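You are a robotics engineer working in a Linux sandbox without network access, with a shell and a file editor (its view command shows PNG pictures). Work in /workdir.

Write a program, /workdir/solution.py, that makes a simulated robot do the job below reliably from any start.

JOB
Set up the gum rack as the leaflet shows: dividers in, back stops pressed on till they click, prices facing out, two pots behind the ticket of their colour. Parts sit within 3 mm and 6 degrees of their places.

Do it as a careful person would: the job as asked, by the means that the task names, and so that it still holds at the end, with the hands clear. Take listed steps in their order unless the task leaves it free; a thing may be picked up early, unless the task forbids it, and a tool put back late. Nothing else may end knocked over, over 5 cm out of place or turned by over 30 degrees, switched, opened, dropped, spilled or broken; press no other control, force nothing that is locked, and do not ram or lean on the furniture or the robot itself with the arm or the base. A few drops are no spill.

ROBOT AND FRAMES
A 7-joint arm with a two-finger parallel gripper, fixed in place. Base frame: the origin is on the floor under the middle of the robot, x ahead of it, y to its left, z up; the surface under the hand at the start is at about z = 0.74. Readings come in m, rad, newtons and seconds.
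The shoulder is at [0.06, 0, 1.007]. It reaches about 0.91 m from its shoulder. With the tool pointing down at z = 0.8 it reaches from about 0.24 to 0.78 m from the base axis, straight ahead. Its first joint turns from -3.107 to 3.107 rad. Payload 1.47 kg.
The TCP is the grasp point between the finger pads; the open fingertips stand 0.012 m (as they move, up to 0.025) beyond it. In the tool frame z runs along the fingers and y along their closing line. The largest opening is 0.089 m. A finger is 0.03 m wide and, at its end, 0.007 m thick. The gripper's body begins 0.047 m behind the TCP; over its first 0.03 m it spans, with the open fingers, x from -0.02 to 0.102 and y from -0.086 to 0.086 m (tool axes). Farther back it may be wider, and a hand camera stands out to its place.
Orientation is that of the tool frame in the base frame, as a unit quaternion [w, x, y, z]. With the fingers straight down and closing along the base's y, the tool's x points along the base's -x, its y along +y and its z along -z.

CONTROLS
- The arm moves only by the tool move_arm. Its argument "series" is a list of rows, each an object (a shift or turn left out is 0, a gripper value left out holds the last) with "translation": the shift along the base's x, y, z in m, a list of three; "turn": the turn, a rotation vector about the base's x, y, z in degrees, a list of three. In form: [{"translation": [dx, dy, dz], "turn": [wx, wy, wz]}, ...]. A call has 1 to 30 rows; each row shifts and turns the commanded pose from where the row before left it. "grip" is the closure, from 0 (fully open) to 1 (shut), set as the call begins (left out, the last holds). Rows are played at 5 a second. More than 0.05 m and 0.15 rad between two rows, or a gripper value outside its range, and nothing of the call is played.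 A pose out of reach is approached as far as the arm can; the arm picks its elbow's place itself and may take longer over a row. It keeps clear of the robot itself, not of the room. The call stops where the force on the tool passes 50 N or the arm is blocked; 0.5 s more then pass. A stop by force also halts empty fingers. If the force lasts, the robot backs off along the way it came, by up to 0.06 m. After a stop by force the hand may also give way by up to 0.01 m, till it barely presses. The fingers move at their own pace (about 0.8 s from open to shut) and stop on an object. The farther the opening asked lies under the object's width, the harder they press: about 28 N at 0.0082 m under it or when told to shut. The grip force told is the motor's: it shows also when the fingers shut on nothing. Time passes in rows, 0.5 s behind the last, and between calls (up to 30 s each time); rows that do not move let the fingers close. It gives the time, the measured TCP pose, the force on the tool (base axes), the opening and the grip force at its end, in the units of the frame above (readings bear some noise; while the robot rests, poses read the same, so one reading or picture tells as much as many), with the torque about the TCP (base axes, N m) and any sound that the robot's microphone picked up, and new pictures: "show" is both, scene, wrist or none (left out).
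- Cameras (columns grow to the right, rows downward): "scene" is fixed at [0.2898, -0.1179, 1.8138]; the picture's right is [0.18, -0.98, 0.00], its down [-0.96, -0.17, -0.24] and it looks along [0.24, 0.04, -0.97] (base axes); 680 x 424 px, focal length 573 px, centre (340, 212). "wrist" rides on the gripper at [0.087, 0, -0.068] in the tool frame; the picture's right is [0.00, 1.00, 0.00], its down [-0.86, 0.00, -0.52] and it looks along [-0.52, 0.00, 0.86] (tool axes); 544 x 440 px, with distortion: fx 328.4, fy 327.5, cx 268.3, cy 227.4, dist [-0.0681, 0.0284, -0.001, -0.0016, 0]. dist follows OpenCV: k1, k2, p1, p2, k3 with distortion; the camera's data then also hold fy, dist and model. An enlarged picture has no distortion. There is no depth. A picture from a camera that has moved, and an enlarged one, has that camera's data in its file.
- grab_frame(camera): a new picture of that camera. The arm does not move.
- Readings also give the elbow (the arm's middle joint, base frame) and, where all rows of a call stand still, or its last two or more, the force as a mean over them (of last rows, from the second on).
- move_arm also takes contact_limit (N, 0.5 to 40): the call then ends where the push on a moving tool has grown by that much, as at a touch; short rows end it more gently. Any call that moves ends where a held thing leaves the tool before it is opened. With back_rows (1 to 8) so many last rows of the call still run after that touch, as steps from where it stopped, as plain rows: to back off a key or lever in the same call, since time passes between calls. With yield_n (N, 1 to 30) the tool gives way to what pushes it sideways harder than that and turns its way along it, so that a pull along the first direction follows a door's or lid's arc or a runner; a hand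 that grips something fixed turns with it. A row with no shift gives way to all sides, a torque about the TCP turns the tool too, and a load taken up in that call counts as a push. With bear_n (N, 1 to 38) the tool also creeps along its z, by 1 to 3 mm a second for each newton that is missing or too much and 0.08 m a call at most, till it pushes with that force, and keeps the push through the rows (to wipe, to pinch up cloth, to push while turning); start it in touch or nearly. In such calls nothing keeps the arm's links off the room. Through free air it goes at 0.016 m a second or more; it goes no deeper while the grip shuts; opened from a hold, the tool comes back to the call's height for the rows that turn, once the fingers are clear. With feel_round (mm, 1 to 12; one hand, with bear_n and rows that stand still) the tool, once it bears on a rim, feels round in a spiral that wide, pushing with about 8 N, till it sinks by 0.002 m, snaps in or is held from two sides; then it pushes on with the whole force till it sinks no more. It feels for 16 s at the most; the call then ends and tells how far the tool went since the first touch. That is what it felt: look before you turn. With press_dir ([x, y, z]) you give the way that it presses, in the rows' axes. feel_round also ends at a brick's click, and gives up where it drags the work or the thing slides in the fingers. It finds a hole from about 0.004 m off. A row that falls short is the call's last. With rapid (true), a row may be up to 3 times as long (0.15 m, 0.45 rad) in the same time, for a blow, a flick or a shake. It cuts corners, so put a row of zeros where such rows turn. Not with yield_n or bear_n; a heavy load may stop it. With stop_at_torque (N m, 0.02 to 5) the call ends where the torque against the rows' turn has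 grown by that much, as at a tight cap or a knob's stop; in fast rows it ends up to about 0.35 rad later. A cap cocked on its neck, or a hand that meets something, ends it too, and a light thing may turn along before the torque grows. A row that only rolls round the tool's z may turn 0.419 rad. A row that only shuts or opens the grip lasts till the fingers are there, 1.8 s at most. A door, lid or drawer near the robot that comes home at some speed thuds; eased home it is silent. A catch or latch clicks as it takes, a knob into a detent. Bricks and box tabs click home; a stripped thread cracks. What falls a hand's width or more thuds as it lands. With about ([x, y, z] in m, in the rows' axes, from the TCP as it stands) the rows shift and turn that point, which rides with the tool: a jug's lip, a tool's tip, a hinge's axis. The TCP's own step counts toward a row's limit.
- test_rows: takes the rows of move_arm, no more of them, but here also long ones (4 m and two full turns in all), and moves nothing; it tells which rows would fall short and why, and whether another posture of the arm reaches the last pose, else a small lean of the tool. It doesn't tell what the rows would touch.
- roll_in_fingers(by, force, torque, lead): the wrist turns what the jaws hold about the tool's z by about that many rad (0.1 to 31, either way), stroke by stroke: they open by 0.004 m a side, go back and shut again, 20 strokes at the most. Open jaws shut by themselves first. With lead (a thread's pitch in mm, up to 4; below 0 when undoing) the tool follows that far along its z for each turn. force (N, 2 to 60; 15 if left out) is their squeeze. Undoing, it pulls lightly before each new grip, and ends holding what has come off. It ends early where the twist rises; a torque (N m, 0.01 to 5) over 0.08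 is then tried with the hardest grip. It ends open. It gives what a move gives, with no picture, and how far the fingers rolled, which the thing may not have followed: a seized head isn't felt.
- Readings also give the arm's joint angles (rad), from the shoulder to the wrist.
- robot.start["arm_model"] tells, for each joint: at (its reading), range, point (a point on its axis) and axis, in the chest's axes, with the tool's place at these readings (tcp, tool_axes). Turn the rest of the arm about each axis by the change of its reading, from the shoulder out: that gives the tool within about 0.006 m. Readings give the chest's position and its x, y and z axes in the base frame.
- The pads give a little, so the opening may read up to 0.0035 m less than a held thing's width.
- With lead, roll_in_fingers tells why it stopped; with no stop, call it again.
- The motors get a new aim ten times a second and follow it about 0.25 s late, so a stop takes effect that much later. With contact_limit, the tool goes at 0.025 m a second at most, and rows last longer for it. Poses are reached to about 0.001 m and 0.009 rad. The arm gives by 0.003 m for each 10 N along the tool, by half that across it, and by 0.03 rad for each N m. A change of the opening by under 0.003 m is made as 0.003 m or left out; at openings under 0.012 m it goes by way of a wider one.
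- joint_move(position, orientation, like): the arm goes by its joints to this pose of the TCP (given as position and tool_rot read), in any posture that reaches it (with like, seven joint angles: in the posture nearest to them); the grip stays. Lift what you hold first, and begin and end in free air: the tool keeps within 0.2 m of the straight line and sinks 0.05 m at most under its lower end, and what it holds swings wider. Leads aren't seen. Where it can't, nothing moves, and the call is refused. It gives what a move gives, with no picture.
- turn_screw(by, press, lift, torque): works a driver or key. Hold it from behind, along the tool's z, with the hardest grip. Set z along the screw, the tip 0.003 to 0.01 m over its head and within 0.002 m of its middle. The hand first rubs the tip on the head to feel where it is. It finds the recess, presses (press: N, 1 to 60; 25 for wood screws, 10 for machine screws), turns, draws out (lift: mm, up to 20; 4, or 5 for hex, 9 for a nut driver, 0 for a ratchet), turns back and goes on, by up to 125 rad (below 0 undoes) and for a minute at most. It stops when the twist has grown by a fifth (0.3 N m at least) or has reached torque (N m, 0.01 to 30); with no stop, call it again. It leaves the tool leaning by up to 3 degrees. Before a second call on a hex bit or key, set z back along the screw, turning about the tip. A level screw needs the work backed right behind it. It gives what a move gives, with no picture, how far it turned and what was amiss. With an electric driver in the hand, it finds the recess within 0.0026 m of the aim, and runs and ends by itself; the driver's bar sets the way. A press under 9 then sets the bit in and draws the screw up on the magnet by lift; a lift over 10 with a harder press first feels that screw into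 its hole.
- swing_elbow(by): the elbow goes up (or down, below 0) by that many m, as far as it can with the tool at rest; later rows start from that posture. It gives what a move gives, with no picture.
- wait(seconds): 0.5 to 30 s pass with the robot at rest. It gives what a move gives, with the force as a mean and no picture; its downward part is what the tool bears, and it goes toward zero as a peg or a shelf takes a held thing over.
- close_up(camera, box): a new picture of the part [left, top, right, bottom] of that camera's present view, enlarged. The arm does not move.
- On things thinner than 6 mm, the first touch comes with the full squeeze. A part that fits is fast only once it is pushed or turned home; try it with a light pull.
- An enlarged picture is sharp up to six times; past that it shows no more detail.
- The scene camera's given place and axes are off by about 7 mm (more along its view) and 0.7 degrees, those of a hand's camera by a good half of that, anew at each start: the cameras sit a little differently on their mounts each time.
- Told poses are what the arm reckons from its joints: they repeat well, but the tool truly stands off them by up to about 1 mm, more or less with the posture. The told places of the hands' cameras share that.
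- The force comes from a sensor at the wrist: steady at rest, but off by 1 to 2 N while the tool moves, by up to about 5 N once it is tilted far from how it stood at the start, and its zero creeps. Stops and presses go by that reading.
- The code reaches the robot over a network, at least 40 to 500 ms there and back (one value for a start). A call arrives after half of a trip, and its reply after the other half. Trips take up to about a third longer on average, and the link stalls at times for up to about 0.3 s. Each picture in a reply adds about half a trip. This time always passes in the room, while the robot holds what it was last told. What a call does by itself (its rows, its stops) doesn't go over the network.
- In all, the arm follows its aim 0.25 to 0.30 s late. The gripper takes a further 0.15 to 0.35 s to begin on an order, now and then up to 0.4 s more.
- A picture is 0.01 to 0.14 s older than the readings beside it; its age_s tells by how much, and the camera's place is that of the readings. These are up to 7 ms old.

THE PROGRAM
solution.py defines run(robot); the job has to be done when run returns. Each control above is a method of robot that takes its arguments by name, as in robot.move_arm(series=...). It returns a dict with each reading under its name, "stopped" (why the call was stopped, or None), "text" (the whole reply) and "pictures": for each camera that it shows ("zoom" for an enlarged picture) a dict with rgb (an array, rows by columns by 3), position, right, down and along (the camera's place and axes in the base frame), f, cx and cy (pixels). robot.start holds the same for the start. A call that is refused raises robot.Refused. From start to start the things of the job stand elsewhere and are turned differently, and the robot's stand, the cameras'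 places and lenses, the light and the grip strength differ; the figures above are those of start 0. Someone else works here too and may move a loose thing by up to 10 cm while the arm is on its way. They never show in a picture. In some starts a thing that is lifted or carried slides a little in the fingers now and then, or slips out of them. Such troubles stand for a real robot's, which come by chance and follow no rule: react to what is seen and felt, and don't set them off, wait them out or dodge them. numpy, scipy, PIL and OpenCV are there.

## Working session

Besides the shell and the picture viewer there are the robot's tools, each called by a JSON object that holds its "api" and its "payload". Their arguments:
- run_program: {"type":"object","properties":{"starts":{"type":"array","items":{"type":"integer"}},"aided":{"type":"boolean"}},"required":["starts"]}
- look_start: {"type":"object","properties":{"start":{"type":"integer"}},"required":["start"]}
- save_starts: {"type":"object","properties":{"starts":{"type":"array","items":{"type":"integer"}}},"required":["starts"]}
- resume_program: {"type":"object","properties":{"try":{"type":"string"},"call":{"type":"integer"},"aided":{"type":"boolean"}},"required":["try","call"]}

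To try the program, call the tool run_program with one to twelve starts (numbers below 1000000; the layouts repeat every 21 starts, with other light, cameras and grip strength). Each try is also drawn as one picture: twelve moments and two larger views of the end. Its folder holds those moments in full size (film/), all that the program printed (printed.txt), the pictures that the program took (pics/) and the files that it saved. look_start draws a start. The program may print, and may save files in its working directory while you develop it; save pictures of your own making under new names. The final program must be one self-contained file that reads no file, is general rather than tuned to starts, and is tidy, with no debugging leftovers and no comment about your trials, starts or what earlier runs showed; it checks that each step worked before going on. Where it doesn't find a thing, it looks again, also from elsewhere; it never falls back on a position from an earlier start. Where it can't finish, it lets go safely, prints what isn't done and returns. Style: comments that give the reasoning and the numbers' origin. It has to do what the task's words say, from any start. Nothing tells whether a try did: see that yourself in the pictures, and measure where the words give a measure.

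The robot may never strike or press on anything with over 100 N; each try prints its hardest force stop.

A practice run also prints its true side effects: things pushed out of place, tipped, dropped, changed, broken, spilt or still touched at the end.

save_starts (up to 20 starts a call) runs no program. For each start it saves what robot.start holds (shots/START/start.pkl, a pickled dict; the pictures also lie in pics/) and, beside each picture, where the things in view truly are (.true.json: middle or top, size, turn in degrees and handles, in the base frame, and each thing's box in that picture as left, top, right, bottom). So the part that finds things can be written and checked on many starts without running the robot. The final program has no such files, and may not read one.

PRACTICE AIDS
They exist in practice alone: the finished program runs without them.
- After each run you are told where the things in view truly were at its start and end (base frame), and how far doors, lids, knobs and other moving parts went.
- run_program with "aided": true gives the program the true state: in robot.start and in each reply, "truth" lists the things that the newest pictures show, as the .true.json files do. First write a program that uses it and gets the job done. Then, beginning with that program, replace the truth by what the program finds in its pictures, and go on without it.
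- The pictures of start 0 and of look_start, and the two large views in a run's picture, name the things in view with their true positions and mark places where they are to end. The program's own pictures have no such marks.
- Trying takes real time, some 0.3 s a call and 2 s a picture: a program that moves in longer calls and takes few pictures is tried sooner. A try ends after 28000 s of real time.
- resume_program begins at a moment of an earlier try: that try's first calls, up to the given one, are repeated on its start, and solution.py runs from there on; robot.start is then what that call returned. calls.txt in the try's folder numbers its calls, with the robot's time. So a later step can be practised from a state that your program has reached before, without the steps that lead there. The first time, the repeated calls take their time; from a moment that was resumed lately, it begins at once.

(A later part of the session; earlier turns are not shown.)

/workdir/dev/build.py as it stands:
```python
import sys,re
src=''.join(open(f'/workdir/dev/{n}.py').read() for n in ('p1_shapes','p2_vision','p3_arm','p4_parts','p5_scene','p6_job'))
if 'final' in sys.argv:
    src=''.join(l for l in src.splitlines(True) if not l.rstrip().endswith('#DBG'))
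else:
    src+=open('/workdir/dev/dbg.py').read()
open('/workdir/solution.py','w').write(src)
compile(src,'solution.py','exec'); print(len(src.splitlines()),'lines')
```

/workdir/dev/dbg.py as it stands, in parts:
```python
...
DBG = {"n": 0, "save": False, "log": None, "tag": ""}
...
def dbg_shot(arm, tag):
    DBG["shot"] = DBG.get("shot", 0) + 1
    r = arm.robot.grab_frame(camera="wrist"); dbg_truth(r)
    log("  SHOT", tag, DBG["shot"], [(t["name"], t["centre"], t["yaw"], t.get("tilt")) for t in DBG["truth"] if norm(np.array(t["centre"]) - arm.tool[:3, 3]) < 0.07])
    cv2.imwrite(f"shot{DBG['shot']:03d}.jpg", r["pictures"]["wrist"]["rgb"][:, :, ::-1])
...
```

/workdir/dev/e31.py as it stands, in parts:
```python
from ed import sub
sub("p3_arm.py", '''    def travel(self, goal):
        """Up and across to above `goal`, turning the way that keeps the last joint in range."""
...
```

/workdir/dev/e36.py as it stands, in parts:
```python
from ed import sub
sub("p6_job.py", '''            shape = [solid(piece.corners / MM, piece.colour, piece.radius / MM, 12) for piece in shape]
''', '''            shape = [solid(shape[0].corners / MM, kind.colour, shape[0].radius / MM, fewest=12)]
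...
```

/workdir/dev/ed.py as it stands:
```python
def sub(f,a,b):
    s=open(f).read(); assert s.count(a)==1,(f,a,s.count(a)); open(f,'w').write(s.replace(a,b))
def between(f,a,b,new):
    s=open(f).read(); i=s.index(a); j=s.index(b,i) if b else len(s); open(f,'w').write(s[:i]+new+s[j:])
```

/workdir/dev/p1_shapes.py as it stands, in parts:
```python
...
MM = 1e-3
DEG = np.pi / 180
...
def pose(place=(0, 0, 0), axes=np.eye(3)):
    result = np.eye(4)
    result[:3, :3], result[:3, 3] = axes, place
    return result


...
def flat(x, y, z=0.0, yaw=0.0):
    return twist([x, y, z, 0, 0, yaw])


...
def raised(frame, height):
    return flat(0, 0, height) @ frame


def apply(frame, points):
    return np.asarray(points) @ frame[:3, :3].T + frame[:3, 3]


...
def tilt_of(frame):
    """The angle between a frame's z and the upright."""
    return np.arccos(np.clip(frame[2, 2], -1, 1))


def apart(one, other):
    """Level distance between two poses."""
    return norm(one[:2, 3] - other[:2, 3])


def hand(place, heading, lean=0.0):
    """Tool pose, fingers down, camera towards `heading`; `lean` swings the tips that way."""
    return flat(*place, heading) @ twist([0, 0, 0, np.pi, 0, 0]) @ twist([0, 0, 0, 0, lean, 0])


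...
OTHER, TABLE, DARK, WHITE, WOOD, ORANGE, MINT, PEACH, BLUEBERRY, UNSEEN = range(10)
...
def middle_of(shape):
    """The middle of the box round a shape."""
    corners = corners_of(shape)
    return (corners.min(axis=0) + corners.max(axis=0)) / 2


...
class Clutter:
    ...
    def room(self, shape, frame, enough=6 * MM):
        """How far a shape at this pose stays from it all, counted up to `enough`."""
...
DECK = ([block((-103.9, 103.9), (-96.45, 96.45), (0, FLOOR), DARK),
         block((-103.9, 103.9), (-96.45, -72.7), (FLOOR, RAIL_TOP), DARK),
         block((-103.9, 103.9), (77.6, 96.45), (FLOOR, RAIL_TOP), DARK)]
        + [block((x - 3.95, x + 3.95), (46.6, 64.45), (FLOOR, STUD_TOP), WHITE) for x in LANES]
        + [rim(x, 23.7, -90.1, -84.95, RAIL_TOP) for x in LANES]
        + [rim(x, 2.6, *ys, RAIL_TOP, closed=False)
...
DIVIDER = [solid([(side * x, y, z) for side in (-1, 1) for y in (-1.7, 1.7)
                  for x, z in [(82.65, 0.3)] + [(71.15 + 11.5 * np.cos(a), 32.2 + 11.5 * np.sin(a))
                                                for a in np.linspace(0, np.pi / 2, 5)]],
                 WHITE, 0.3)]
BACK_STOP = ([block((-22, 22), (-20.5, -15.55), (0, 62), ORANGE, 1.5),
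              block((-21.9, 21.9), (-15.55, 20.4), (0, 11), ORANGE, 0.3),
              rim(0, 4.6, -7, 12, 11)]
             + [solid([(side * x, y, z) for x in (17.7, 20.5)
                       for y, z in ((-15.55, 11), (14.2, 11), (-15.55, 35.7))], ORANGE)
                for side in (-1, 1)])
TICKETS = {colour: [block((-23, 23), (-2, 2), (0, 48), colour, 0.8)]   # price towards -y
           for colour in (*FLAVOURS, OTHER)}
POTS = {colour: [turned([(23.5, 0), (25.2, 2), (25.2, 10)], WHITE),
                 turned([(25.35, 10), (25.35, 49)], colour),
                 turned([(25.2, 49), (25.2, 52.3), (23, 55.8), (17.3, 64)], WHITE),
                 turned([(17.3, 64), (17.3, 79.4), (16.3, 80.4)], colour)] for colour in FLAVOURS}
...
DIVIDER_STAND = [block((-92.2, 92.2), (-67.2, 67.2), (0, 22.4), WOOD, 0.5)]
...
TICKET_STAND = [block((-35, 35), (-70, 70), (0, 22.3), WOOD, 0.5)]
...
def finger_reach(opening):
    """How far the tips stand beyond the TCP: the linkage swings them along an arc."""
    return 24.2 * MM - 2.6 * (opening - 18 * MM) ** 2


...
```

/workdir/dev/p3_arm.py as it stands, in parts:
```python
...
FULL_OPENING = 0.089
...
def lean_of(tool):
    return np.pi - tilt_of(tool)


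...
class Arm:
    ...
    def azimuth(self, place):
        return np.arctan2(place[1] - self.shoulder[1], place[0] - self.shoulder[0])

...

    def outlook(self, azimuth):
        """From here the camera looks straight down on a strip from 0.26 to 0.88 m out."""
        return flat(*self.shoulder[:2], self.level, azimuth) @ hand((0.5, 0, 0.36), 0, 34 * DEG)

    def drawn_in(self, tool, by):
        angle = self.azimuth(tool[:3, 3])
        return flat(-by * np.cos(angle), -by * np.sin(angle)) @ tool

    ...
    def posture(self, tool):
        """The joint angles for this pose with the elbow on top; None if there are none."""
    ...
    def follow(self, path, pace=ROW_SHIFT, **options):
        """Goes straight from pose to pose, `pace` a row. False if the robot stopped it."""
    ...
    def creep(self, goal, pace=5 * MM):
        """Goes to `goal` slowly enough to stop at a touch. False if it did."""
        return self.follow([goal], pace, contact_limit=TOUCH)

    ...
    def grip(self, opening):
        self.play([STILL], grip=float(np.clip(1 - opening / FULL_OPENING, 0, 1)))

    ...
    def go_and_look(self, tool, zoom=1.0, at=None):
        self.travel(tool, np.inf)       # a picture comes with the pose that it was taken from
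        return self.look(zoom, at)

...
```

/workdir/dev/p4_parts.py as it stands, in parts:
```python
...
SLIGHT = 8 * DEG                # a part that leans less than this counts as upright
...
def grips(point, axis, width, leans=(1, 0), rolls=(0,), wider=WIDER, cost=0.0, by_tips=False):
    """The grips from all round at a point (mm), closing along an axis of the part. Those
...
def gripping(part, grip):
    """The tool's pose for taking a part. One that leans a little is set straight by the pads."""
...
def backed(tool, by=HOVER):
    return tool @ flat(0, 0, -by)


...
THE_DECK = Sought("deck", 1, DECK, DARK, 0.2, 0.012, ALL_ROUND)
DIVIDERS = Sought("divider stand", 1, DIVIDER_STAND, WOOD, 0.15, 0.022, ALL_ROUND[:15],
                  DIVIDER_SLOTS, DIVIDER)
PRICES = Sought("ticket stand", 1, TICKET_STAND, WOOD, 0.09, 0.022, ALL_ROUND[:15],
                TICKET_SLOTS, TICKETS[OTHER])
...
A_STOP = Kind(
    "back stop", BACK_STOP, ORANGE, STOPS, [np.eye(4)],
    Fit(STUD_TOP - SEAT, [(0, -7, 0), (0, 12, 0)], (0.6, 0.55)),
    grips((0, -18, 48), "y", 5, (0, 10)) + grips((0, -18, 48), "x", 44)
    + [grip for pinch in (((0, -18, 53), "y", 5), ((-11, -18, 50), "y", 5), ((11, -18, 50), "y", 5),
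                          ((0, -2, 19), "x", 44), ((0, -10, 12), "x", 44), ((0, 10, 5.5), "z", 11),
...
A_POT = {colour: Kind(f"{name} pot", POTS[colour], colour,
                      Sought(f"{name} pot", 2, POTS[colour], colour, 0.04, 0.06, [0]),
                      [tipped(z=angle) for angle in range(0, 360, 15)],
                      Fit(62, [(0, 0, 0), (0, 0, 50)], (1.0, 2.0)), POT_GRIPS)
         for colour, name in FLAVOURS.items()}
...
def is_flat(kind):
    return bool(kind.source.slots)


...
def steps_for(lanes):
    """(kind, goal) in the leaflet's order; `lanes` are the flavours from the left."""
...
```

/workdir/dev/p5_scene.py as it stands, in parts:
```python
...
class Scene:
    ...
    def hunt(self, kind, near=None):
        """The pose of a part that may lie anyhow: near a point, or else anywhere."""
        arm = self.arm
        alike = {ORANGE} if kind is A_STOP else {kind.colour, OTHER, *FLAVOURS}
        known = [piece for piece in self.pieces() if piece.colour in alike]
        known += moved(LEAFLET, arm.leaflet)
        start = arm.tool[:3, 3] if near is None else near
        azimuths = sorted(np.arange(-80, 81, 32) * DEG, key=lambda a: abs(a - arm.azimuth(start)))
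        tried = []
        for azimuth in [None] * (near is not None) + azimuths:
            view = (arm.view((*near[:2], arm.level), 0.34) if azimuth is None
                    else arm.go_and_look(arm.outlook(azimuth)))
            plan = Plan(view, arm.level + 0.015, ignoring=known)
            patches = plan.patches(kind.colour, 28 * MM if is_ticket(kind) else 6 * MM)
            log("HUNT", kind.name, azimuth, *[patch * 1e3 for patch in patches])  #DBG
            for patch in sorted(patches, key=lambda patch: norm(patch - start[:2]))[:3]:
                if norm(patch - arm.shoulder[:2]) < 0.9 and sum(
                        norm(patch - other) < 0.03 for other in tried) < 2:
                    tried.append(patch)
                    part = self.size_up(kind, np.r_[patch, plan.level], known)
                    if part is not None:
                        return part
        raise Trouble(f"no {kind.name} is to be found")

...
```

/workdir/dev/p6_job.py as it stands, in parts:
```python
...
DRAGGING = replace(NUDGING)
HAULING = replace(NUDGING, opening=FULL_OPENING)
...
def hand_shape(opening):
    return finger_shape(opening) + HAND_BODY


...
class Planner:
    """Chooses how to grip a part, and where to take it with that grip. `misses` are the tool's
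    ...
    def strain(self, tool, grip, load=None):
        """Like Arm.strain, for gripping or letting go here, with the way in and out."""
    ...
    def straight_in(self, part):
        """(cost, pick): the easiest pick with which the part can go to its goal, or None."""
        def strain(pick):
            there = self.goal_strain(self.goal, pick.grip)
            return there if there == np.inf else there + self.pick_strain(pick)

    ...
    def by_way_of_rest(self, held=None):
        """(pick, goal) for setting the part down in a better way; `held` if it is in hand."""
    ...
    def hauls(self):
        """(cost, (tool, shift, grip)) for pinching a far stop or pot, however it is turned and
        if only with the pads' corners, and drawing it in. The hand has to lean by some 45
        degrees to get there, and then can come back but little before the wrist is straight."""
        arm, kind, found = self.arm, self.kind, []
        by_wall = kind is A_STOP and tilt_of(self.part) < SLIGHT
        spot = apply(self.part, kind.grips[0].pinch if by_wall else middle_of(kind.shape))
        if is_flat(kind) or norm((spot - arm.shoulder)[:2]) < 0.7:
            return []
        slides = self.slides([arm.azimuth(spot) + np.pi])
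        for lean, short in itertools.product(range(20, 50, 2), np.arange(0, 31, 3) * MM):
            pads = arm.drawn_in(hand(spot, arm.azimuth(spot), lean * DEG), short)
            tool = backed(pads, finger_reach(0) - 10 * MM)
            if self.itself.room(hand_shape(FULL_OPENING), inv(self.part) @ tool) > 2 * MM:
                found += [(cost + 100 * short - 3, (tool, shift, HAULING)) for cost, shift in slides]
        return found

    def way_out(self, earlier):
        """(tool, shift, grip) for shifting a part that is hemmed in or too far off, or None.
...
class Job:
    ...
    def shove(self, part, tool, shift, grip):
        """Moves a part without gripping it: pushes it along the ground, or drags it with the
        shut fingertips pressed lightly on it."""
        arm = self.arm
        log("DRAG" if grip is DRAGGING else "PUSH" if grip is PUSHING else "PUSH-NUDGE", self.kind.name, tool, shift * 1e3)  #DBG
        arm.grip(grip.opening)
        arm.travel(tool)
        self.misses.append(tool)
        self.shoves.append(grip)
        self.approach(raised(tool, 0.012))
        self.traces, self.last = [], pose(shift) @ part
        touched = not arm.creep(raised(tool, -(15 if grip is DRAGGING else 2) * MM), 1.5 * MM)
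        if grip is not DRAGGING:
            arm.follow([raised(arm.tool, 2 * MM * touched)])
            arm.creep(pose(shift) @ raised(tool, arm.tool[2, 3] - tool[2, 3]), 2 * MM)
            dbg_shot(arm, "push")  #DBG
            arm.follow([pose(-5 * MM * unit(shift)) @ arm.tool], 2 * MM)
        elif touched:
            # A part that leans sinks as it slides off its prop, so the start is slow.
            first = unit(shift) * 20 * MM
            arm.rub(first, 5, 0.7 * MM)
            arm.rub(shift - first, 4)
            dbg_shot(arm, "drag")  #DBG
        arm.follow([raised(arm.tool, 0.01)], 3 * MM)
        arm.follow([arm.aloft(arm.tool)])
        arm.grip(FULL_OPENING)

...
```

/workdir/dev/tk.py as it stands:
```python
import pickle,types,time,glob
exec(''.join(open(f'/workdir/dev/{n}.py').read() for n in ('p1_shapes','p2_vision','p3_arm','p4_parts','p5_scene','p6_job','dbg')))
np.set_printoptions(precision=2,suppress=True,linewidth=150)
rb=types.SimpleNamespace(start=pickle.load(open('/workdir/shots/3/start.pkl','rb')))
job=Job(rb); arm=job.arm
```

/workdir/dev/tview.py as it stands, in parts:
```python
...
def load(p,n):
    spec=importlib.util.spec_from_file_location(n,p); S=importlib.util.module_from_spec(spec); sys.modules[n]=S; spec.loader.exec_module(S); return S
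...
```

```bash
cd /workdir/dev && export OMP_NUM_THREADS=1 OPENBLAS_NUM_THREADS=1 && python3 - <<'E'
from ed import sub
sub('p6_job.py','''        """Moves a part without gripping it: pushes it along the ground, or drags it with the
        shut fingertips pressed lightly on it."""''','''        """Moves a part without lifting it: pushes it along the ground, hauls it in, or drags it
        with the shut fingertips pressed lightly on it."""''')
sub('p6_job.py','''log("DRAG" if grip is DRAGGING else''','''log("DRAG-HAUL" if grip is HAULING else "DRAG" if grip is DRAGGING else''')
sub('p6_job.py','''        if grip is not DRAGGING:
            arm.follow([raised(arm.tool, 2 * MM * touched)])''','''        if grip is HAULING:
            arm.grip(0)
            log("  pinched", arm.opening * 1e3)  #DBG
            arm.creep(pose(shift) @ raised(arm.tool, MM))
            dbg_shot(arm, "haul")  #DBG
            arm.grip(FULL_OPENING)
            if tilt_of(part) < SLIGHT:      # then it is sought like any other that stands
                self.last = None
        elif grip is not DRAGGING:
            arm.follow([raised(arm.tool, 2 * MM * touched)])''')
sub('p3_arm.py','''    def outlook(self, azimuth):
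        """From here the camera looks straight down on a strip from 0.26 to 0.88 m out."""
        return flat(*self.shoulder[:2], self.level, azimuth) @ hand((0.5, 0, 0.36), 0, 34 * DEG)''',
'''    def outlook(self, azimuth, farther=0.0):
        """From here the camera looks straight down on a strip from 0.26 to 0.88 m out."""
        return (flat(*self.shoulder[:2], self.level, azimuth)
                @ hand((0.5 + farther, 0, 0.36), 0, 34 * DEG))''')
E
grep -n "def survey" -A24 p5_scene.py; cat > tfar.py <<'E'
exec(open('/workdir/dev/tk.py').read())
import sys
log=lambda *a:None
shapes = [DECK, DIVIDER, BACK_STOP, DIVIDER_STAND, TICKET_STAND, *TICKETS.values(), *POTS.values()]
d=pickle.load(open(sorted(glob.glob('/workdir/runs/034_start250/stray*.pkl'))[0],'rb'))
arm.level=d['level']; arm.leaflet=d['leaflet']; scene=job.scene
things=[(shapes[i],p) for i,p in d['things']]; scene.things=lambda:things
for s,p in things:
    if s is DECK: scene.spots[THE_DECK]=[p]
    if s is DIVIDER_STAND: scene.spots[DIVIDERS]=[p]
    if s is TICKET_STAND: scene.spots[PRICES]=[p]
print([ (f,round(arm.strain(arm.outlook(0.3,f),[]),2),arm.posture(arm.outlook(0.3,f))) for f in (0,0.08,0.12)])
steps=steps_for([MINT,PEACH,BLUEBERRY])
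def test(kind,az,r,rel):
    goal=[g for k,g in steps if k is kind][-1]
    scene.bare_spots=lambda near,rad:[flat(0.06+0.6*np.cos(a),0.6*np.sin(a),arm.level) for a in np.sign(az)*np.array([0.9,1.05,1.2])]
    part=flat(0.06+r*np.cos(az),r*np.sin(az),arm.level,az-np.pi/2+rel*DEG); t=time.time()
    P=Planner(scene,kind,part,goal); out='in'
    pick=P.straight_in(part)[1]
    if pick is None:
        pick,g=P.by_way_of_rest(); out='rest'
    if pick is None:
        w=P.way_out([])
        out='NONE' if w is None else ('haul' if w[2] is HAULING else 'drag' if w[2] is DRAGGING else 'nudge')+f' l{lean_of(w[0])/DEG:.0f} r{norm((apply(w[0],(0,0,0.0135))-arm.shoulder)[:2]):.3f} s{w[1][:2]@[np.cos(az),np.sin(az)]*1e3:.0f}'
    else: out+=f' w{pick.grip.width*1e3:.0f} l{lean_of(gripping(pick.part,pick.grip))/DEG:.0f}'
    return out+f' {time.time()-t:.0f}s'
for r in (0.83,0.85,0.87,0.89,0.905,0.92):
    print(r,' | '.join(test(A_STOP,0.5,r,rel).ljust(25) for rel in (0,-20,-40,-60)),'| POT',test(A_POT[MINT],-0.75,r,0),flush=True)
E
timeout 550 python3 tfar.py
```

```text
85:    def survey(self, everywhere=False):
86-        """Looks over the table from above, and to the sides while something is missing."""
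87-        arm, views = self.arm, []
88-        found = {sought: [] for sought in ALL_SOUGHT}
89-        left = {sought: sought.count - len(self.in_deck(sought)) for sought in ALL_SOUGHT}
90-        side = 1 if arm.azimuth(arm.tool[:3, 3]) > 0 else -1
91-        for azimuth in np.array([40, 0, -40, -80, 80]) * side * DEG:
92-            if len(views) >= 3 and not everywhere and all(
93-                    sum(score > 1.3 for score, _ in found[each]) >= left[each] for each in found):
94-                break
95-            views.append(arm.go_and_look(arm.outlook(azimuth)))
96-            for sought in ALL_SOUGHT:
97-                found[sought] = distinct(found[sought] + self.search(views[-1], sought),
98-                                         0.6 * sought.size)
99-        for sought in ALL_SOUGHT:
100-            if found[sought] or sought.count > 1:
101-                self.spots[sought] = [place for _, place in found[sought][:left[sought]]]
102-            log("survey", sought.name, *[x for item in found[sought] for x in item])  #DBG
103-        return views
104-
105-    def visit(self, sought):
106-        """Goes to look at where such a thing was last seen, and surveys the table again if
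107-        it is gone: (view, its pose now)."""
108-        for sweep in range(3):
109-            spots = self.spots[sought]
[(0, 0.0, array([ 0.3 , -0.35,  0.  ,  2.25,  0.  ,  0.65, -0.  ])), (0.08, 0.0, array([ 0.3 , -0.08,  0.  ,  1.99,  0.  ,  0.64, -0.  ])), (0.12, 0.0, array([ 0.3 ,  0.06,  0.  ,  1.83,  0.  ,  0.66, -0.  ]))]
0.83 rest w44 l25 1s           | rest w44 l30 2s           | rest w44 l35 3s           | rest w5 l35 1s            | POT rest w50 l30 4s
0.85 rest w44 l30 1s           | rest w44 l35 1s           | rest w5 l32 2s            | rest w5 l40 1s            | POT rest w50 l40 5s
0.87 rest w44 l40 1s           | rest w44 l40 2s           | rest w5 l44 3s            | rest w5 l45 2s            | POT drag l45 r0.852 s-88 22s
0.89 haul l44 r0.872 s-20 5s   | haul l44 r0.870 s-20 6s   | haul l44 r0.870 s-20 6s   | rest w5 l60 3s            | POT drag l45 r0.870 s-69 22s
0.905 haul l44 r0.872 s-20 6s   | haul l44 r0.870 s-20 7s   | haul l44 r0.870 s-20 8s   | haul l44 r0.872 s-20 9s   | POT NONE 21s
0.92 haul l44 r0.872 s-20 8s   | NONE 17s                  | NONE 16s                  | NONE 17s                  | POT NONE 18s
```

```bash
cd /workdir/dev && export OMP_NUM_THREADS=1 OPENBLAS_NUM_THREADS=1 && sed '/^for r in/,$d' tfar.py > /tmp/t.py && cat >> /tmp/t.py <<'E'
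kind=A_POT[MINT]; az=-0.75; r=0.89
goal=[g for k,g in steps if k is kind][-1]
part=flat(0.06+r*np.cos(az),r*np.sin(az),arm.level,0)
P=Planner(scene,kind,part,goal)
H=P.hauls(); print(len(H))
for c,(tool,shift,g) in H:
    if abs(norm(shift)-0.02)<1e-3 and lean_of(tool)>41*DEG and arm.strain(tool,[])<np.inf: print(round(c,2),round(lean_of(tool)/DEG),round(norm((apply(tool,(0,0,0.0135))-arm.shoulder)[:2]),3),[round(P.strain(pose(shift*s)@tool,g,[]),2) for s in (0,.5,1)],round(arm.strain(pose(shift)@tool,[]),2))
E
python3 /tmp/t.py
```

```text
[(0, 0.0, array([ 0.3 , -0.35,  0.  ,  2.25,  0.  ,  0.65, -0.  ])), (0.08, 0.0, array([ 0.3 , -0.08,  0.  ,  1.99,  0.  ,  0.64, -0.  ])), (0.12, 0.0, array([ 0.3 ,  0.06,  0.  ,  1.83,  0.  ,  0.66, -0.  ]))]
495
5.4 42 0.866 [np.float64(0.95), np.float64(1.1), inf] 0.39
5.7 42 0.863 [np.float64(0.83), np.float64(1.94), inf] 0.39
6.0 42 0.86 [np.float64(0.73), inf, inf] 0.41
5.1 44 0.869 [np.float64(0.99), np.float64(1.28), inf] 0.51
5.4 44 0.866 [np.float64(0.92), np.float64(2.07), inf] inf
5.7 44 0.863 [np.float64(0.84), inf, inf] inf
6.0 44 0.86 [np.float64(1.15), inf, inf] inf
4.8 46 0.872 [np.float64(1.1), np.float64(1.79), inf] inf
5.1 46 0.869 [np.float64(1.02), np.float64(inf), inf] inf
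5.4 46 0.866 [np.float64(0.99), inf, inf] inf
5.7 46 0.863 [np.float64(1.48), inf, inf] inf
4.5 48 0.875 [np.float64(1.26), np.float64(inf), inf] inf
4.8 48 0.872 [np.float64(1.19), inf, inf] inf
```

```bash
cd /workdir/dev && export OMP_NUM_THREADS=1 OPENBLAS_NUM_THREADS=1 && python3 - <<'E'
from ed import sub
sub('p6_job.py','''        arm, kind, found = self.arm, self.kind, []
        by_wall = kind is A_STOP and tilt_of(self.part) < SLIGHT
        spot = apply(self.part, kind.grips[0].pinch if by_wall else middle_of(kind.shape))
        if is_flat(kind) or norm((spot - arm.shoulder)[:2]) < 0.7:
            return []
        slides = self.slides([arm.azimuth(spot) + np.pi])
        for lean, short in itertools.product(range(20, 50, 2), np.arange(0, 31, 3) * MM):
            pads = arm.drawn_in(hand(spot, arm.azimuth(spot), lean * DEG), short)
            tool = backed(pads, finger_reach(0) - 10 * MM)
            if self.itself.room(hand_shape(FULL_OPENING), inv(self.part) @ tool) > 2 * MM:
                found += [(cost + 100 * short - 3, (tool, shift, HAULING)) for cost, shift in slides]
        return found
''','''        arm, kind, part = self.arm, self.kind, self.part
        if is_flat(kind) or apart(part, pose(arm.shoulder)) < 0.7:
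            return []
        top = np.array((0, -18, 48) if kind is A_STOP else (0, 0, 69)) * MM     # wall, or cap
        spot = apply(part, top if tilt_of(part) < SLIGHT else middle_of(kind.shape))
        found, slides = [], self.slides([arm.azimuth(spot) + np.pi])
        for lean, turn, short in itertools.product(range(20, 50, 2), (0, -12, 12), range(0, 31, 3)):
            pads = hand(spot, arm.azimuth(spot) + turn * DEG, lean * DEG)
            tool = backed(arm.drawn_in(pads, short * MM), finger_reach(0) - 10 * MM)
            if self.itself.room(hand_shape(FULL_OPENING), inv(part) @ tool) > 2 * MM:
                found += [(cost + 0.1 * short - 3, (tool, shift, HAULING)) for cost, shift in slides]
        return found
''')
sub('p6_job.py','arm.creep(pose(shift) @ raised(arm.tool, MM))','arm.creep(pose(shift) @ raised(arm.tool, 2 * MM))')
sub('p5_scene.py','''        """Looks over the table from above, and to the sides while something is missing."""''','''        """Looks over the table from above; to the sides and farther out while something is
        missing."""''')
sub('p5_scene.py','''        for azimuth in np.array([40, 0, -40, -80, 80]) * side * DEG:
''','''        for azimuth, farther in zip(np.array([40, 0, -40, -80, 80, 45, 15, -15, -45]) * side * DEG,
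                                    [0] * 5 + [0.1] * 4):
''')
sub('p5_scene.py','''            views.append(arm.go_and_look(arm.outlook(azimuth)))
            for sought''','''            views.append(arm.go_and_look(arm.outlook(azimuth, farther)))
            for sought''')
sub('p5_scene.py','''norm(patch - arm.shoulder[:2]) < 0.9 and''','''norm(patch - arm.shoulder[:2]) < 0.93 and''')
E
timeout 550 python3 tfar.py; grep -n "FAKE\|DROPS" p*.py | cut -c1-200
```

```text
[(0, 0.0, array([ 0.3 , -0.35,  0.  ,  2.25,  0.  ,  0.65, -0.  ])), (0.08, 0.0, array([ 0.3 , -0.08,  0.  ,  1.99,  0.  ,  0.64, -0.  ])), (0.12, 0.0, array([ 0.3 ,  0.06,  0.  ,  1.83,  0.  ,  0.66, -0.  ]))]
0.83 rest w44 l25 1s           | rest w44 l30 1s           | rest w44 l35 3s           | rest w5 l35 1s            | POT rest w50 l30 5s
0.85 rest w44 l30 1s           | rest w44 l35 1s           | rest w5 l32 3s            | rest w5 l40 1s            | POT rest w50 l40 5s
0.87 rest w44 l40 1s           | rest w44 l40 2s           | rest w5 l44 2s            | rest w5 l45 2s            | POT haul l42 r0.870 s-40 10s
0.89 haul l44 r0.872 s-20 9s   | haul l44 r0.870 s-20 10s  | haul l44 r0.870 s-20 11s  | rest w5 l60 2s            | POT haul l46 r0.878 s-20 14s
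0.905 haul l44 r0.872 s-20 15s  | haul l44 r0.870 s-20 17s  | haul l44 r0.870 s-20 18s  | haul l44 r0.872 s-20 18s  | POT haul l46 r0.878 s-20 21s
0.92 haul l44 r0.872 s-20 15s  | NONE 24s                  | NONE 24s                  | NONE 23s                  | POT NONE 28s
p6_job.py:712:        if FAKE: scene.read_leaflet(scene.survey()[:0] + [fingers][:0] + [arm.look()]); scene.calibrate(fingers)  #DBG
```

```bash
cd /workdir/dev && python3 build.py && mkdir -p old/v035 && cp p*.py dbg.py old/v035/
```

```text
2508 lines
```

{"api": "run_program", "payload": {"starts": [250], "aided": false}}

```text
start 250: the program ran to its end; ended at 907 s after 595 calls; force stops 0; side effects: none; picture: runs/035_start250/film.png
truly, at the start (base frame, m): lane deck middle [0.482, -0.068, 0.752], turned 107.0 degrees; lane divider middle [0.549, 0.194, 0.772], turned -91.0 degrees; lane divider middle [0.549, 0.16, 0.772], turned -91.0 degrees; lane divider middle [0.548, 0.126, 0.772], turned -91.0 degrees; lane divider middle [0.548, 0.092, 0.772], turned -91.0 degrees; mint price ticket middle [0.603, 0.279, 0.774], turned -82.0 degrees; mint gum pot middle [0.689, -0.456, 0.78], turned -176.0 degrees; mint gum pot middle [0.5, -0.241, 0.78], turned -9.0 degrees; peach price ticket middle [0.651, 0.286, 0.774], turned -82.0 degrees; peach gum pot middle [0.692, -0.306, 0.78], turned 17.0 degrees; peach gum pot middle [0.581, -0.495, 0.78], turned -81.0 degrees; blueberry price ticket middle [0.556, 0.273, 0.774], turned -82.0 degrees; blueberry gum pot middle [0.605, -0.38, 0.78], turned 50.0 degrees; blueberry gum pot middle [0.462, -0.359, 0.78], turned 32.0 degrees; back stop middle [0.408, 0.37, 0.771], turned -109.0 degrees; back stop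 middle [0.783, 0.353, 0.771], turned -108.0 degrees
truly, at the end (base frame, m): lane deck middle [0.481, -0.068, 0.752], turned 107.0 degrees; lane divider middle [0.451, 0.02, 0.773], turned -72.0 degrees; lane divider middle [0.47, -0.039, 0.773], turned -73.0 degrees; lane divider middle [0.489, -0.098, 0.773], turned -73.0 degrees; lane divider middle [0.507, -0.158, 0.773], turned -73.0 degrees; mint price ticket middle [0.584, -0.101, 0.775], turned 107.0 degrees; mint gum pot middle [0.545, -0.114, 0.792], turned -130.0 degrees; mint gum pot middle [0.495, -0.129, 0.792], turned 38.0 degrees; peach price ticket middle [0.565, -0.042, 0.775], turned 107.0 degrees; peach gum pot middle [0.476, -0.07, 0.792], turned 65.0 degrees; peach gum pot middle [0.525, -0.055, 0.792], turned -19.0 degrees; blueberry price ticket middle [0.546, 0.017, 0.775], turned 107.0 degrees; blueberry gum pot middle [0.508, 0.005, 0.791], turned 98.0 degrees; blueberry gum pot middle [0.458, -0.01, 0.792], turned 96.0 degrees; back stop middle [0.449, -0.143, 0.782], turned 107.0 degrees; back stop middle [0.412, -0.025, 0.782], turned 107.0 degrees
The rack is set up.
```

```bash
cd /workdir && grep -v "^      t\|^   fit\|  cand" runs/035_start250/log.txt | sed -n '168,200p' | cut -c1-150; ls runs/035_start250/*.jpg | grep shot; cat runs/034_start250/calls.txt | sed -n '185,215p' | tr '\n' ';'
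```

```text
  down 1.08 stopped in row 4: the force on the tool changed by as much as was asked; the commanded pose now lies on the row's line, as far along as th
  pressed 0.56 12 
  pressed 0.07 20 
  pressed -0.82 28 snap
DONE back stop [0.00 -0.00 0.00 0.00 0.00 0.00]
  situp [0.15 0.59 0.39 1.51 -0.37 0.57 0.23] [0.46 0.55 0.00 1.52 -0.00 0.55 0.01] 0.00 False
  visit back stop  4.67
  by rest 1.98 9612 0
take back stop <783.4 353.1 739.8|0.0 0.0 -107.7> grip <16.8 -18.0 62.5|-0.0 -155.0 -0.0> 5.00 0.00 lean 25.01
  hover <783.0 353.1 739.7|-0.0 -0.0 -107.1> [0.16 -0.32 -0.04 0.26 -0.34 10.32] 0.87
  at grasp [-0.41 -0.58 0.59 3.81 -0.09 0.98] [0.36 1.22 0.04 0.72 0.37 0.96 -1.08]
  gripped 6.10
  lifted 6.10 None [-0.30 -0.10 -0.60]
put None <553.0 376.1 740.0|0.0 0.0 120.0> lean 25.12
  situp [1.31 0.93 -0.87 1.15 0.23 1.35 1.66] [0.82 0.76 0.00 1.14 -0.43 1.39 1.98] 27.53 False
  situp [1.29 0.91 -0.88 1.10 0.22 1.41 1.65] [0.82 0.75 0.00 1.08 -0.42 1.46 1.95] 0.00 False
  held [-0.26 -1.13 1.47 5.16 -0.94 -2.45] 0.76
  held [-0.19 -0.90 1.53 8.31 -1.39 1.62] 0.69
  SLID [-1.01 0.15 8.59 1.09 1.40 -3.56] 0.68
  SLID [3.03 -0.19 -6.21 0.28 -985.49 -0.42] 0.76
  down 19.24 stopped in row 19: the force on the tool changed by as much as was asked; the commanded pose now lies on the row's line, as far along as 
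  SHOT rest 1 []
  situp [0.42 0.61 0.34 1.32 -0.21 1.24 0.37] [0.65 0.59 0.00 1.32 -0.00 1.23 0.26] 0.00 False
CONFIRM back stop [-0.50 0.20 -0.29 0.56 -0.82 4.68] 0.94 True
take back stop <553.1 375.6 739.7|0.1 0.0 120.3> grip <0.0 -18.0 61.8|180.0 0.0 0.0> 5.00 0.00 lean 0.06
  hover <553.9 375.1 739.4|0.0 -0.0 120.1> [-0.79 -0.42 -0.26 -0.77 0.14 -2.34] 0.98
  at grasp [-0.34 0.01 0.28 1.59 2.08 2.36] [0.44 0.78 0.28 1.43 -0.24 0.97 -1.31]
  gripped 4.90
  lifted 4.90 None [-0.60 0.20 0.00]
put deck <412.9 -24.5 750.8|0.0 -0.0 107.4> lean 0.11
  held [0.05 -0.15 0.31 -1.32 4.50 -2.45] 0.96
  deck <481.0 -67.3 739.8|-0.0 0.0 107.4> 0.86
  held [0.23 -0.14 0.05 -0.77 1.90 -2.71] 0.92
runs/035_start250/shot001.jpg
185 275.7 s move_arm;186 275.8 s grab_frame;187 276.9 s move_arm;188 279.4 s move_arm;189 280.8 s move_arm;190 282.4 s move_arm;191 288.6 s move_arm;192 289.9 s joint_move;193 289.9 s grab_frame;194 290.1 s close_up;195 294.5 s move_arm;196 294.5 s grab_frame;197 294.7 s close_up;198 296.0 s move_arm;199 296.9 s move_arm;200 297.9 s move_arm;201 299.9 s move_arm;202 300.9 s move_arm;203 302.4 s move_arm;204 304.0 s move_arm;205 305.6 s move_arm;206 307.1 s move_arm;207 308.7 s move_arm;208 310.3 s move_arm;209 311.3 s move_arm;210 313.1 s move_arm;211 317.3 s move_arm;212 318.5 s joint_move;213 318.5 s grab_frame;214 321.1 s move_arm;215 321.2 s grab_frame;
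```

```bash
cd /workdir; ls; ls dev; grep -n "ONLY\|FAKE" dev/p*.py dev/dbg.py | head -30; cat dev/dbg.py | head -80
```

```text
__pycache__
dev
pics
runs
shots
solution.py
start0
base.py
build.py
chk.py
chk2.py
col.py
core.py
dbg.py
deckshift.py
e1.py
e2.py
e3.py
e30.py
e31.py
e32.py
e33.py
e34.py
e35.py
e36.py
e4.py
e5.py
ed.py
ev.sh
fake.py
final_check.py
fitdeck.py
fitrest.py
fitstop.py
h1.pkl
h2.pkl
jstat.py
leaf.py
m.png
mont.py
o.txt
o1.txt
o2.txt
old
ortho.py
p1_shapes.py
p2_vision.py
p3_arm.py
p4_parts.py
p5_scene.py
p6_job.py
picsat.py
replay.py
s_fit001.jpg
s_fit002.jpg
s_fit003.jpg
s_fit004.jpg
s_fit005.jpg
s_fit006.jpg
s_fit007.jpg
s_fit008.jpg
s_fit009.jpg
s_fit010.jpg
s_fit011.jpg
s_fit012.jpg
s_fit013.jpg
s_fit014.jpg
s_fit015.jpg
s_fit016.jpg
s_fit017.jpg
s_fit018.jpg
s_fit019.jpg
s_fit020.jpg
s_fit021.jpg
s_fit022.jpg
s_fit023.jpg
s_fit024.jpg
s_fit025.jpg
s_fit026.jpg
s_fit027.jpg
s_fit028.jpg
s_fit029.jpg
s_fit030.jpg
showL.py
sum.sh
t1.py
t12.py
t12b.py
t13.py
t13b.py
t13c.py
t13m.py
t13n.py
t2.py
t3.py
t4.py
t5.py
t6.py
t7.py
tatt.py
tcmp.py
tcount.py
tcre.py
tdeck.py
tfar.py
theld2.py
theld3.py
theld4.py
theld5.py
tk.py
tlab.py
tlane.py
tout.py
tplan.py
tplan2.py
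tstock.py
tstock2.py
tstr2.py
tstray.py
tt.py
tv.py
tview.py
twist.py
twz.py
dev/p6_job.py:712:        if FAKE: scene.read_leaflet(scene.survey()[:0] + [fingers][:0] + [arm.look()]); scene.calibrate(fingers)  #DBG
dev/dbg.py:5:FAKE = False
dev/dbg.py:7:ONLY = {}
dev/dbg.py:105:    if not ONLY: return steps
dev/dbg.py:106:    return [s for k, n in ONLY.items() for s in [s for s in steps if s[0].name.split()[-1] == k][:n]]
dev/dbg.py:108:    if not FAKE: return part
dev/dbg.py:117:    log("FORCED FAKE", holder.name, d * 1e3)


DROPS = {}  # {"divider": (0, 0.8), "ticket": (0, 0.8), "stop": (0, 0.6), "pot": (0, 0.4)}
DROPSEED = 0
FAKE = False
DROPMAX = 4
ONLY = {}
DROPTILT = 0
DBG = {"n": 0, "save": False, "log": None, "tag": ""}
def log(*a):
    def f(v):
        if isinstance(v, np.ndarray) and v.shape == (4, 4):
            u = untwist(v); return "<" + " ".join(f"{x*1e3:.1f}" for x in u[:3]) + "|" + " ".join(f"{x/DEG:.1f}" for x in u[3:]) + ">"
        if isinstance(v, np.ndarray): return "[" + " ".join(f"{x:.2f}" for x in v.ravel()) + "]"
        if isinstance(v, (float, np.floating)): return f"{v:.2f}"
        return str(v)
    s = " ".join(f(v) for v in a)
    if DBG["log"] is None: print(s)
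    else: DBG["log"].write(s + "\n"); DBG["log"].flush()
def dbg_fit(sights, x, agreement):
    DBG["n"] += 1
    if DBG["log"] is not None or DBG["save"]:
        log("   fit", DBG["n"], x[:6] * 1e3, "agree", agreement, [len(s.points) for s in sights])
    if DBG["save"]:
        ims = []
        for s in sights:
            im = (255 * (s.view.rgb[:, :, ::-1] / 255) ** 0.7).astype(np.uint8); im = cv2.copyMakeBorder(im, 0, 600, 0, 0, 0)[:446].copy()
            ok = s.clear & (np.abs(s.misses(x)) < max(1.0, 0.3 * MM * s.scale))
            for u, o in zip(s.view.pixels(apply(s.place(x), s.points)), ok):
                cv2.circle(im, tuple(np.round(u).astype(int).tolist()), 1, (0, 255, 0) if o else (0, 0, 255), -1)
            ims.append(im)
        cv2.imwrite(f"{DBG['tag']}fit{DBG['n']:03d}.jpg", np.hstack(ims), [1, 80])
def dbg_start(robot):
    DBG["log"] = open("log.txt", "w"); DBG["save"] = True; DBG["truth"] = []; DBG["deck"] = None
def dbg_reply(arm, reply):
    DBG["time"] = reply.get("time")
    if DBG["log"] is None: return
    t = reply.get("text", "")
    extra = {k: v for k, v in reply.items() if k not in ('stopped','text','time','position','tool_rot','contact_force','mean force','ft_torque','gripper_width','grip_force','joint angles','elbow','pictures','truth','stops so far','arm_model','chest position','chest axes') and 'joints allow' not in k}
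    log("      t", reply.get("time"), np.array(reply["position"]) * 1e3, "w", reply["gripper_width"] * 1e3, "F", np.array(reply["contact_force"]), "j", np.array(reply["joint angles"]), reply.get("stopped") or "", extra or "")
def dbg_truth(reply):
    if reply.get("truth") is not None: DBG["truth"] = [t for t in reply["truth"] if isinstance(t, dict)]
def dbg_near(kind, frame):
    h = max(p.corners[:, 2].max() + p.radius for p in kind.shape if p.corners is not None)
    c = apply(frame, (0, 0, h / 2)); key = kind.name.split()[-1]
    ts = [t for t in DBG.get("truth", []) if key in t["name"]]
    if not ts: return None
    t = min(ts, key=lambda t: norm(np.array(t["centre"]) - c))
    return (np.array(t["centre"]) - c) @ frame[:3, :3] * 1e3, t["yaw"], round(yaw_of(frame) / DEG, 1), t.get("tilt")
def dbg_cmp(kind, frame):
    r = dbg_near(kind, frame)
    if r: log("    truth-est", *r)
def dbg_seat(kind, seat):
    d = [t for t in DBG.get("truth", []) if t["name"] == "lane deck"]
    if d:
        r = dbg_near(kind, flat(*d[0]["centre"][:2], 0.74, d[0]["yaw"] * DEG) @ seat)
        if r: log("    truth-seat", *r)
def dbg_dump(kind, views, anchor, arm, scene, grip):
    if not DBG.get("dump", True): return
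    import pickle
    DBG["k"] = DBG.get("k", 0) + 1
    pics = [dict(v.picture, rgb=cv2.imencode(".png", v.picture["rgb"])[1]) for v in views]
    pickle.dump(dict(name=kind.name, pics=pics, tool=arm.tool, w=arm.opening, mount=arm.mount, gain=[v.gain for v in views], anchor=anchor, pinch=grip.pinch, things=dbg_things(scene), truth=DBG["truth"]), open(f"held{DBG['k']:03d}.pkl", "wb"))
def dbg_things(scene):
    shapes = [DECK, DIVIDER, BACK_STOP, DIVIDER_STAND, TICKET_STAND, *TICKETS.values(), *POTS.values()]
    return [([s is shape for s in shapes].index(True), p) for shape, p in scene.things()]
def dbg_shot(arm, tag):
    DBG["shot"] = DBG.get("shot", 0) + 1
    r = arm.robot.grab_frame(camera="wrist"); dbg_truth(r)
    log("  SHOT", tag, DBG["shot"], [(t["name"], t["centre"], t["yaw"], t.get("tilt")) for t in DBG["truth"] if norm(np.array(t["centre"]) - arm.tool[:3, 3]) < 0.07])
    cv2.imwrite(f"shot{DBG['shot']:03d}.jpg", r["pictures"]["wrist"]["rgb"][:, :, ::-1])
def dbg_stray(scene, kind, centre, known, views):
    import pickle
    DBG["s"] = DBG.get("s", 0) + 1
    pics = [dict(v.picture, rgb=cv2.imencode(".png", v.picture["rgb"])[1]) for v in views]
    shapes = [DECK, DIVIDER, BACK_STOP, DIVIDER_STAND, TICKET_STAND, *TICKETS.values(), *POTS.values()]
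    index = lambda shape: [s is shape for s in shapes].index(True)
    pickle.dump(dict(name=kind.name, pics=pics, tools=[v.tool for v in views], w=scene.arm.opening, mount=scene.arm.mount, gain=[v.gain for v in views], centre=centre, level=scene.arm.level,
                     leaflet=scene.arm.leaflet, things=[(index(s), p) for s, p in scene.things()], truth=DBG["truth"]), open(f"stray{DBG['s']:03d}.pkl", "wb"))
    if views: cv2.imwrite(f"stray{DBG['s']:03d}.jpg", np.hstack([v.rgb[:, :, ::-1] for v in views]))
```

```bash
cd /workdir; sed -n 195,240p runs/034_start250/calls.txt | cut -c1-160
```

```text
195 294.5 s move_arm
196 294.5 s grab_frame
197 294.7 s close_up
198 296.0 s move_arm
199 296.9 s move_arm
200 297.9 s move_arm
201 299.9 s move_arm
202 300.9 s move_arm
203 302.4 s move_arm
204 304.0 s move_arm
205 305.6 s move_arm
206 307.1 s move_arm
207 308.7 s move_arm
208 310.3 s move_arm
209 311.3 s move_arm
210 313.1 s move_arm
211 317.3 s move_arm
212 318.5 s joint_move
213 318.5 s grab_frame
214 321.1 s move_arm
215 321.2 s grab_frame
216 324.5 s move_arm
217 327.2 s move_arm
218 329.4 s move_arm
219 329.4 s grab_frame
220 332.8 s move_arm
221 332.9 s grab_frame
222 338.8 s move_arm
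223 338.9 s grab_frame
224 344.1 s move_arm
225 345.4 s joint_move
226 345.4 s grab_frame
227 353.1 s move_arm
228 354.7 s joint_move
229 354.7 s grab_frame
230 357.8 s move_arm
231 357.9 s grab_frame
232 376.7 s move_arm
233 379.7 s move_arm
234 381.9 s move_arm
235 385.3 s move_arm
236 391.7 s move_arm
237 392.5 s move_arm
238 392.6 s grab_frame
239 394.2 s move_arm
240 395.3 s move_arm
```

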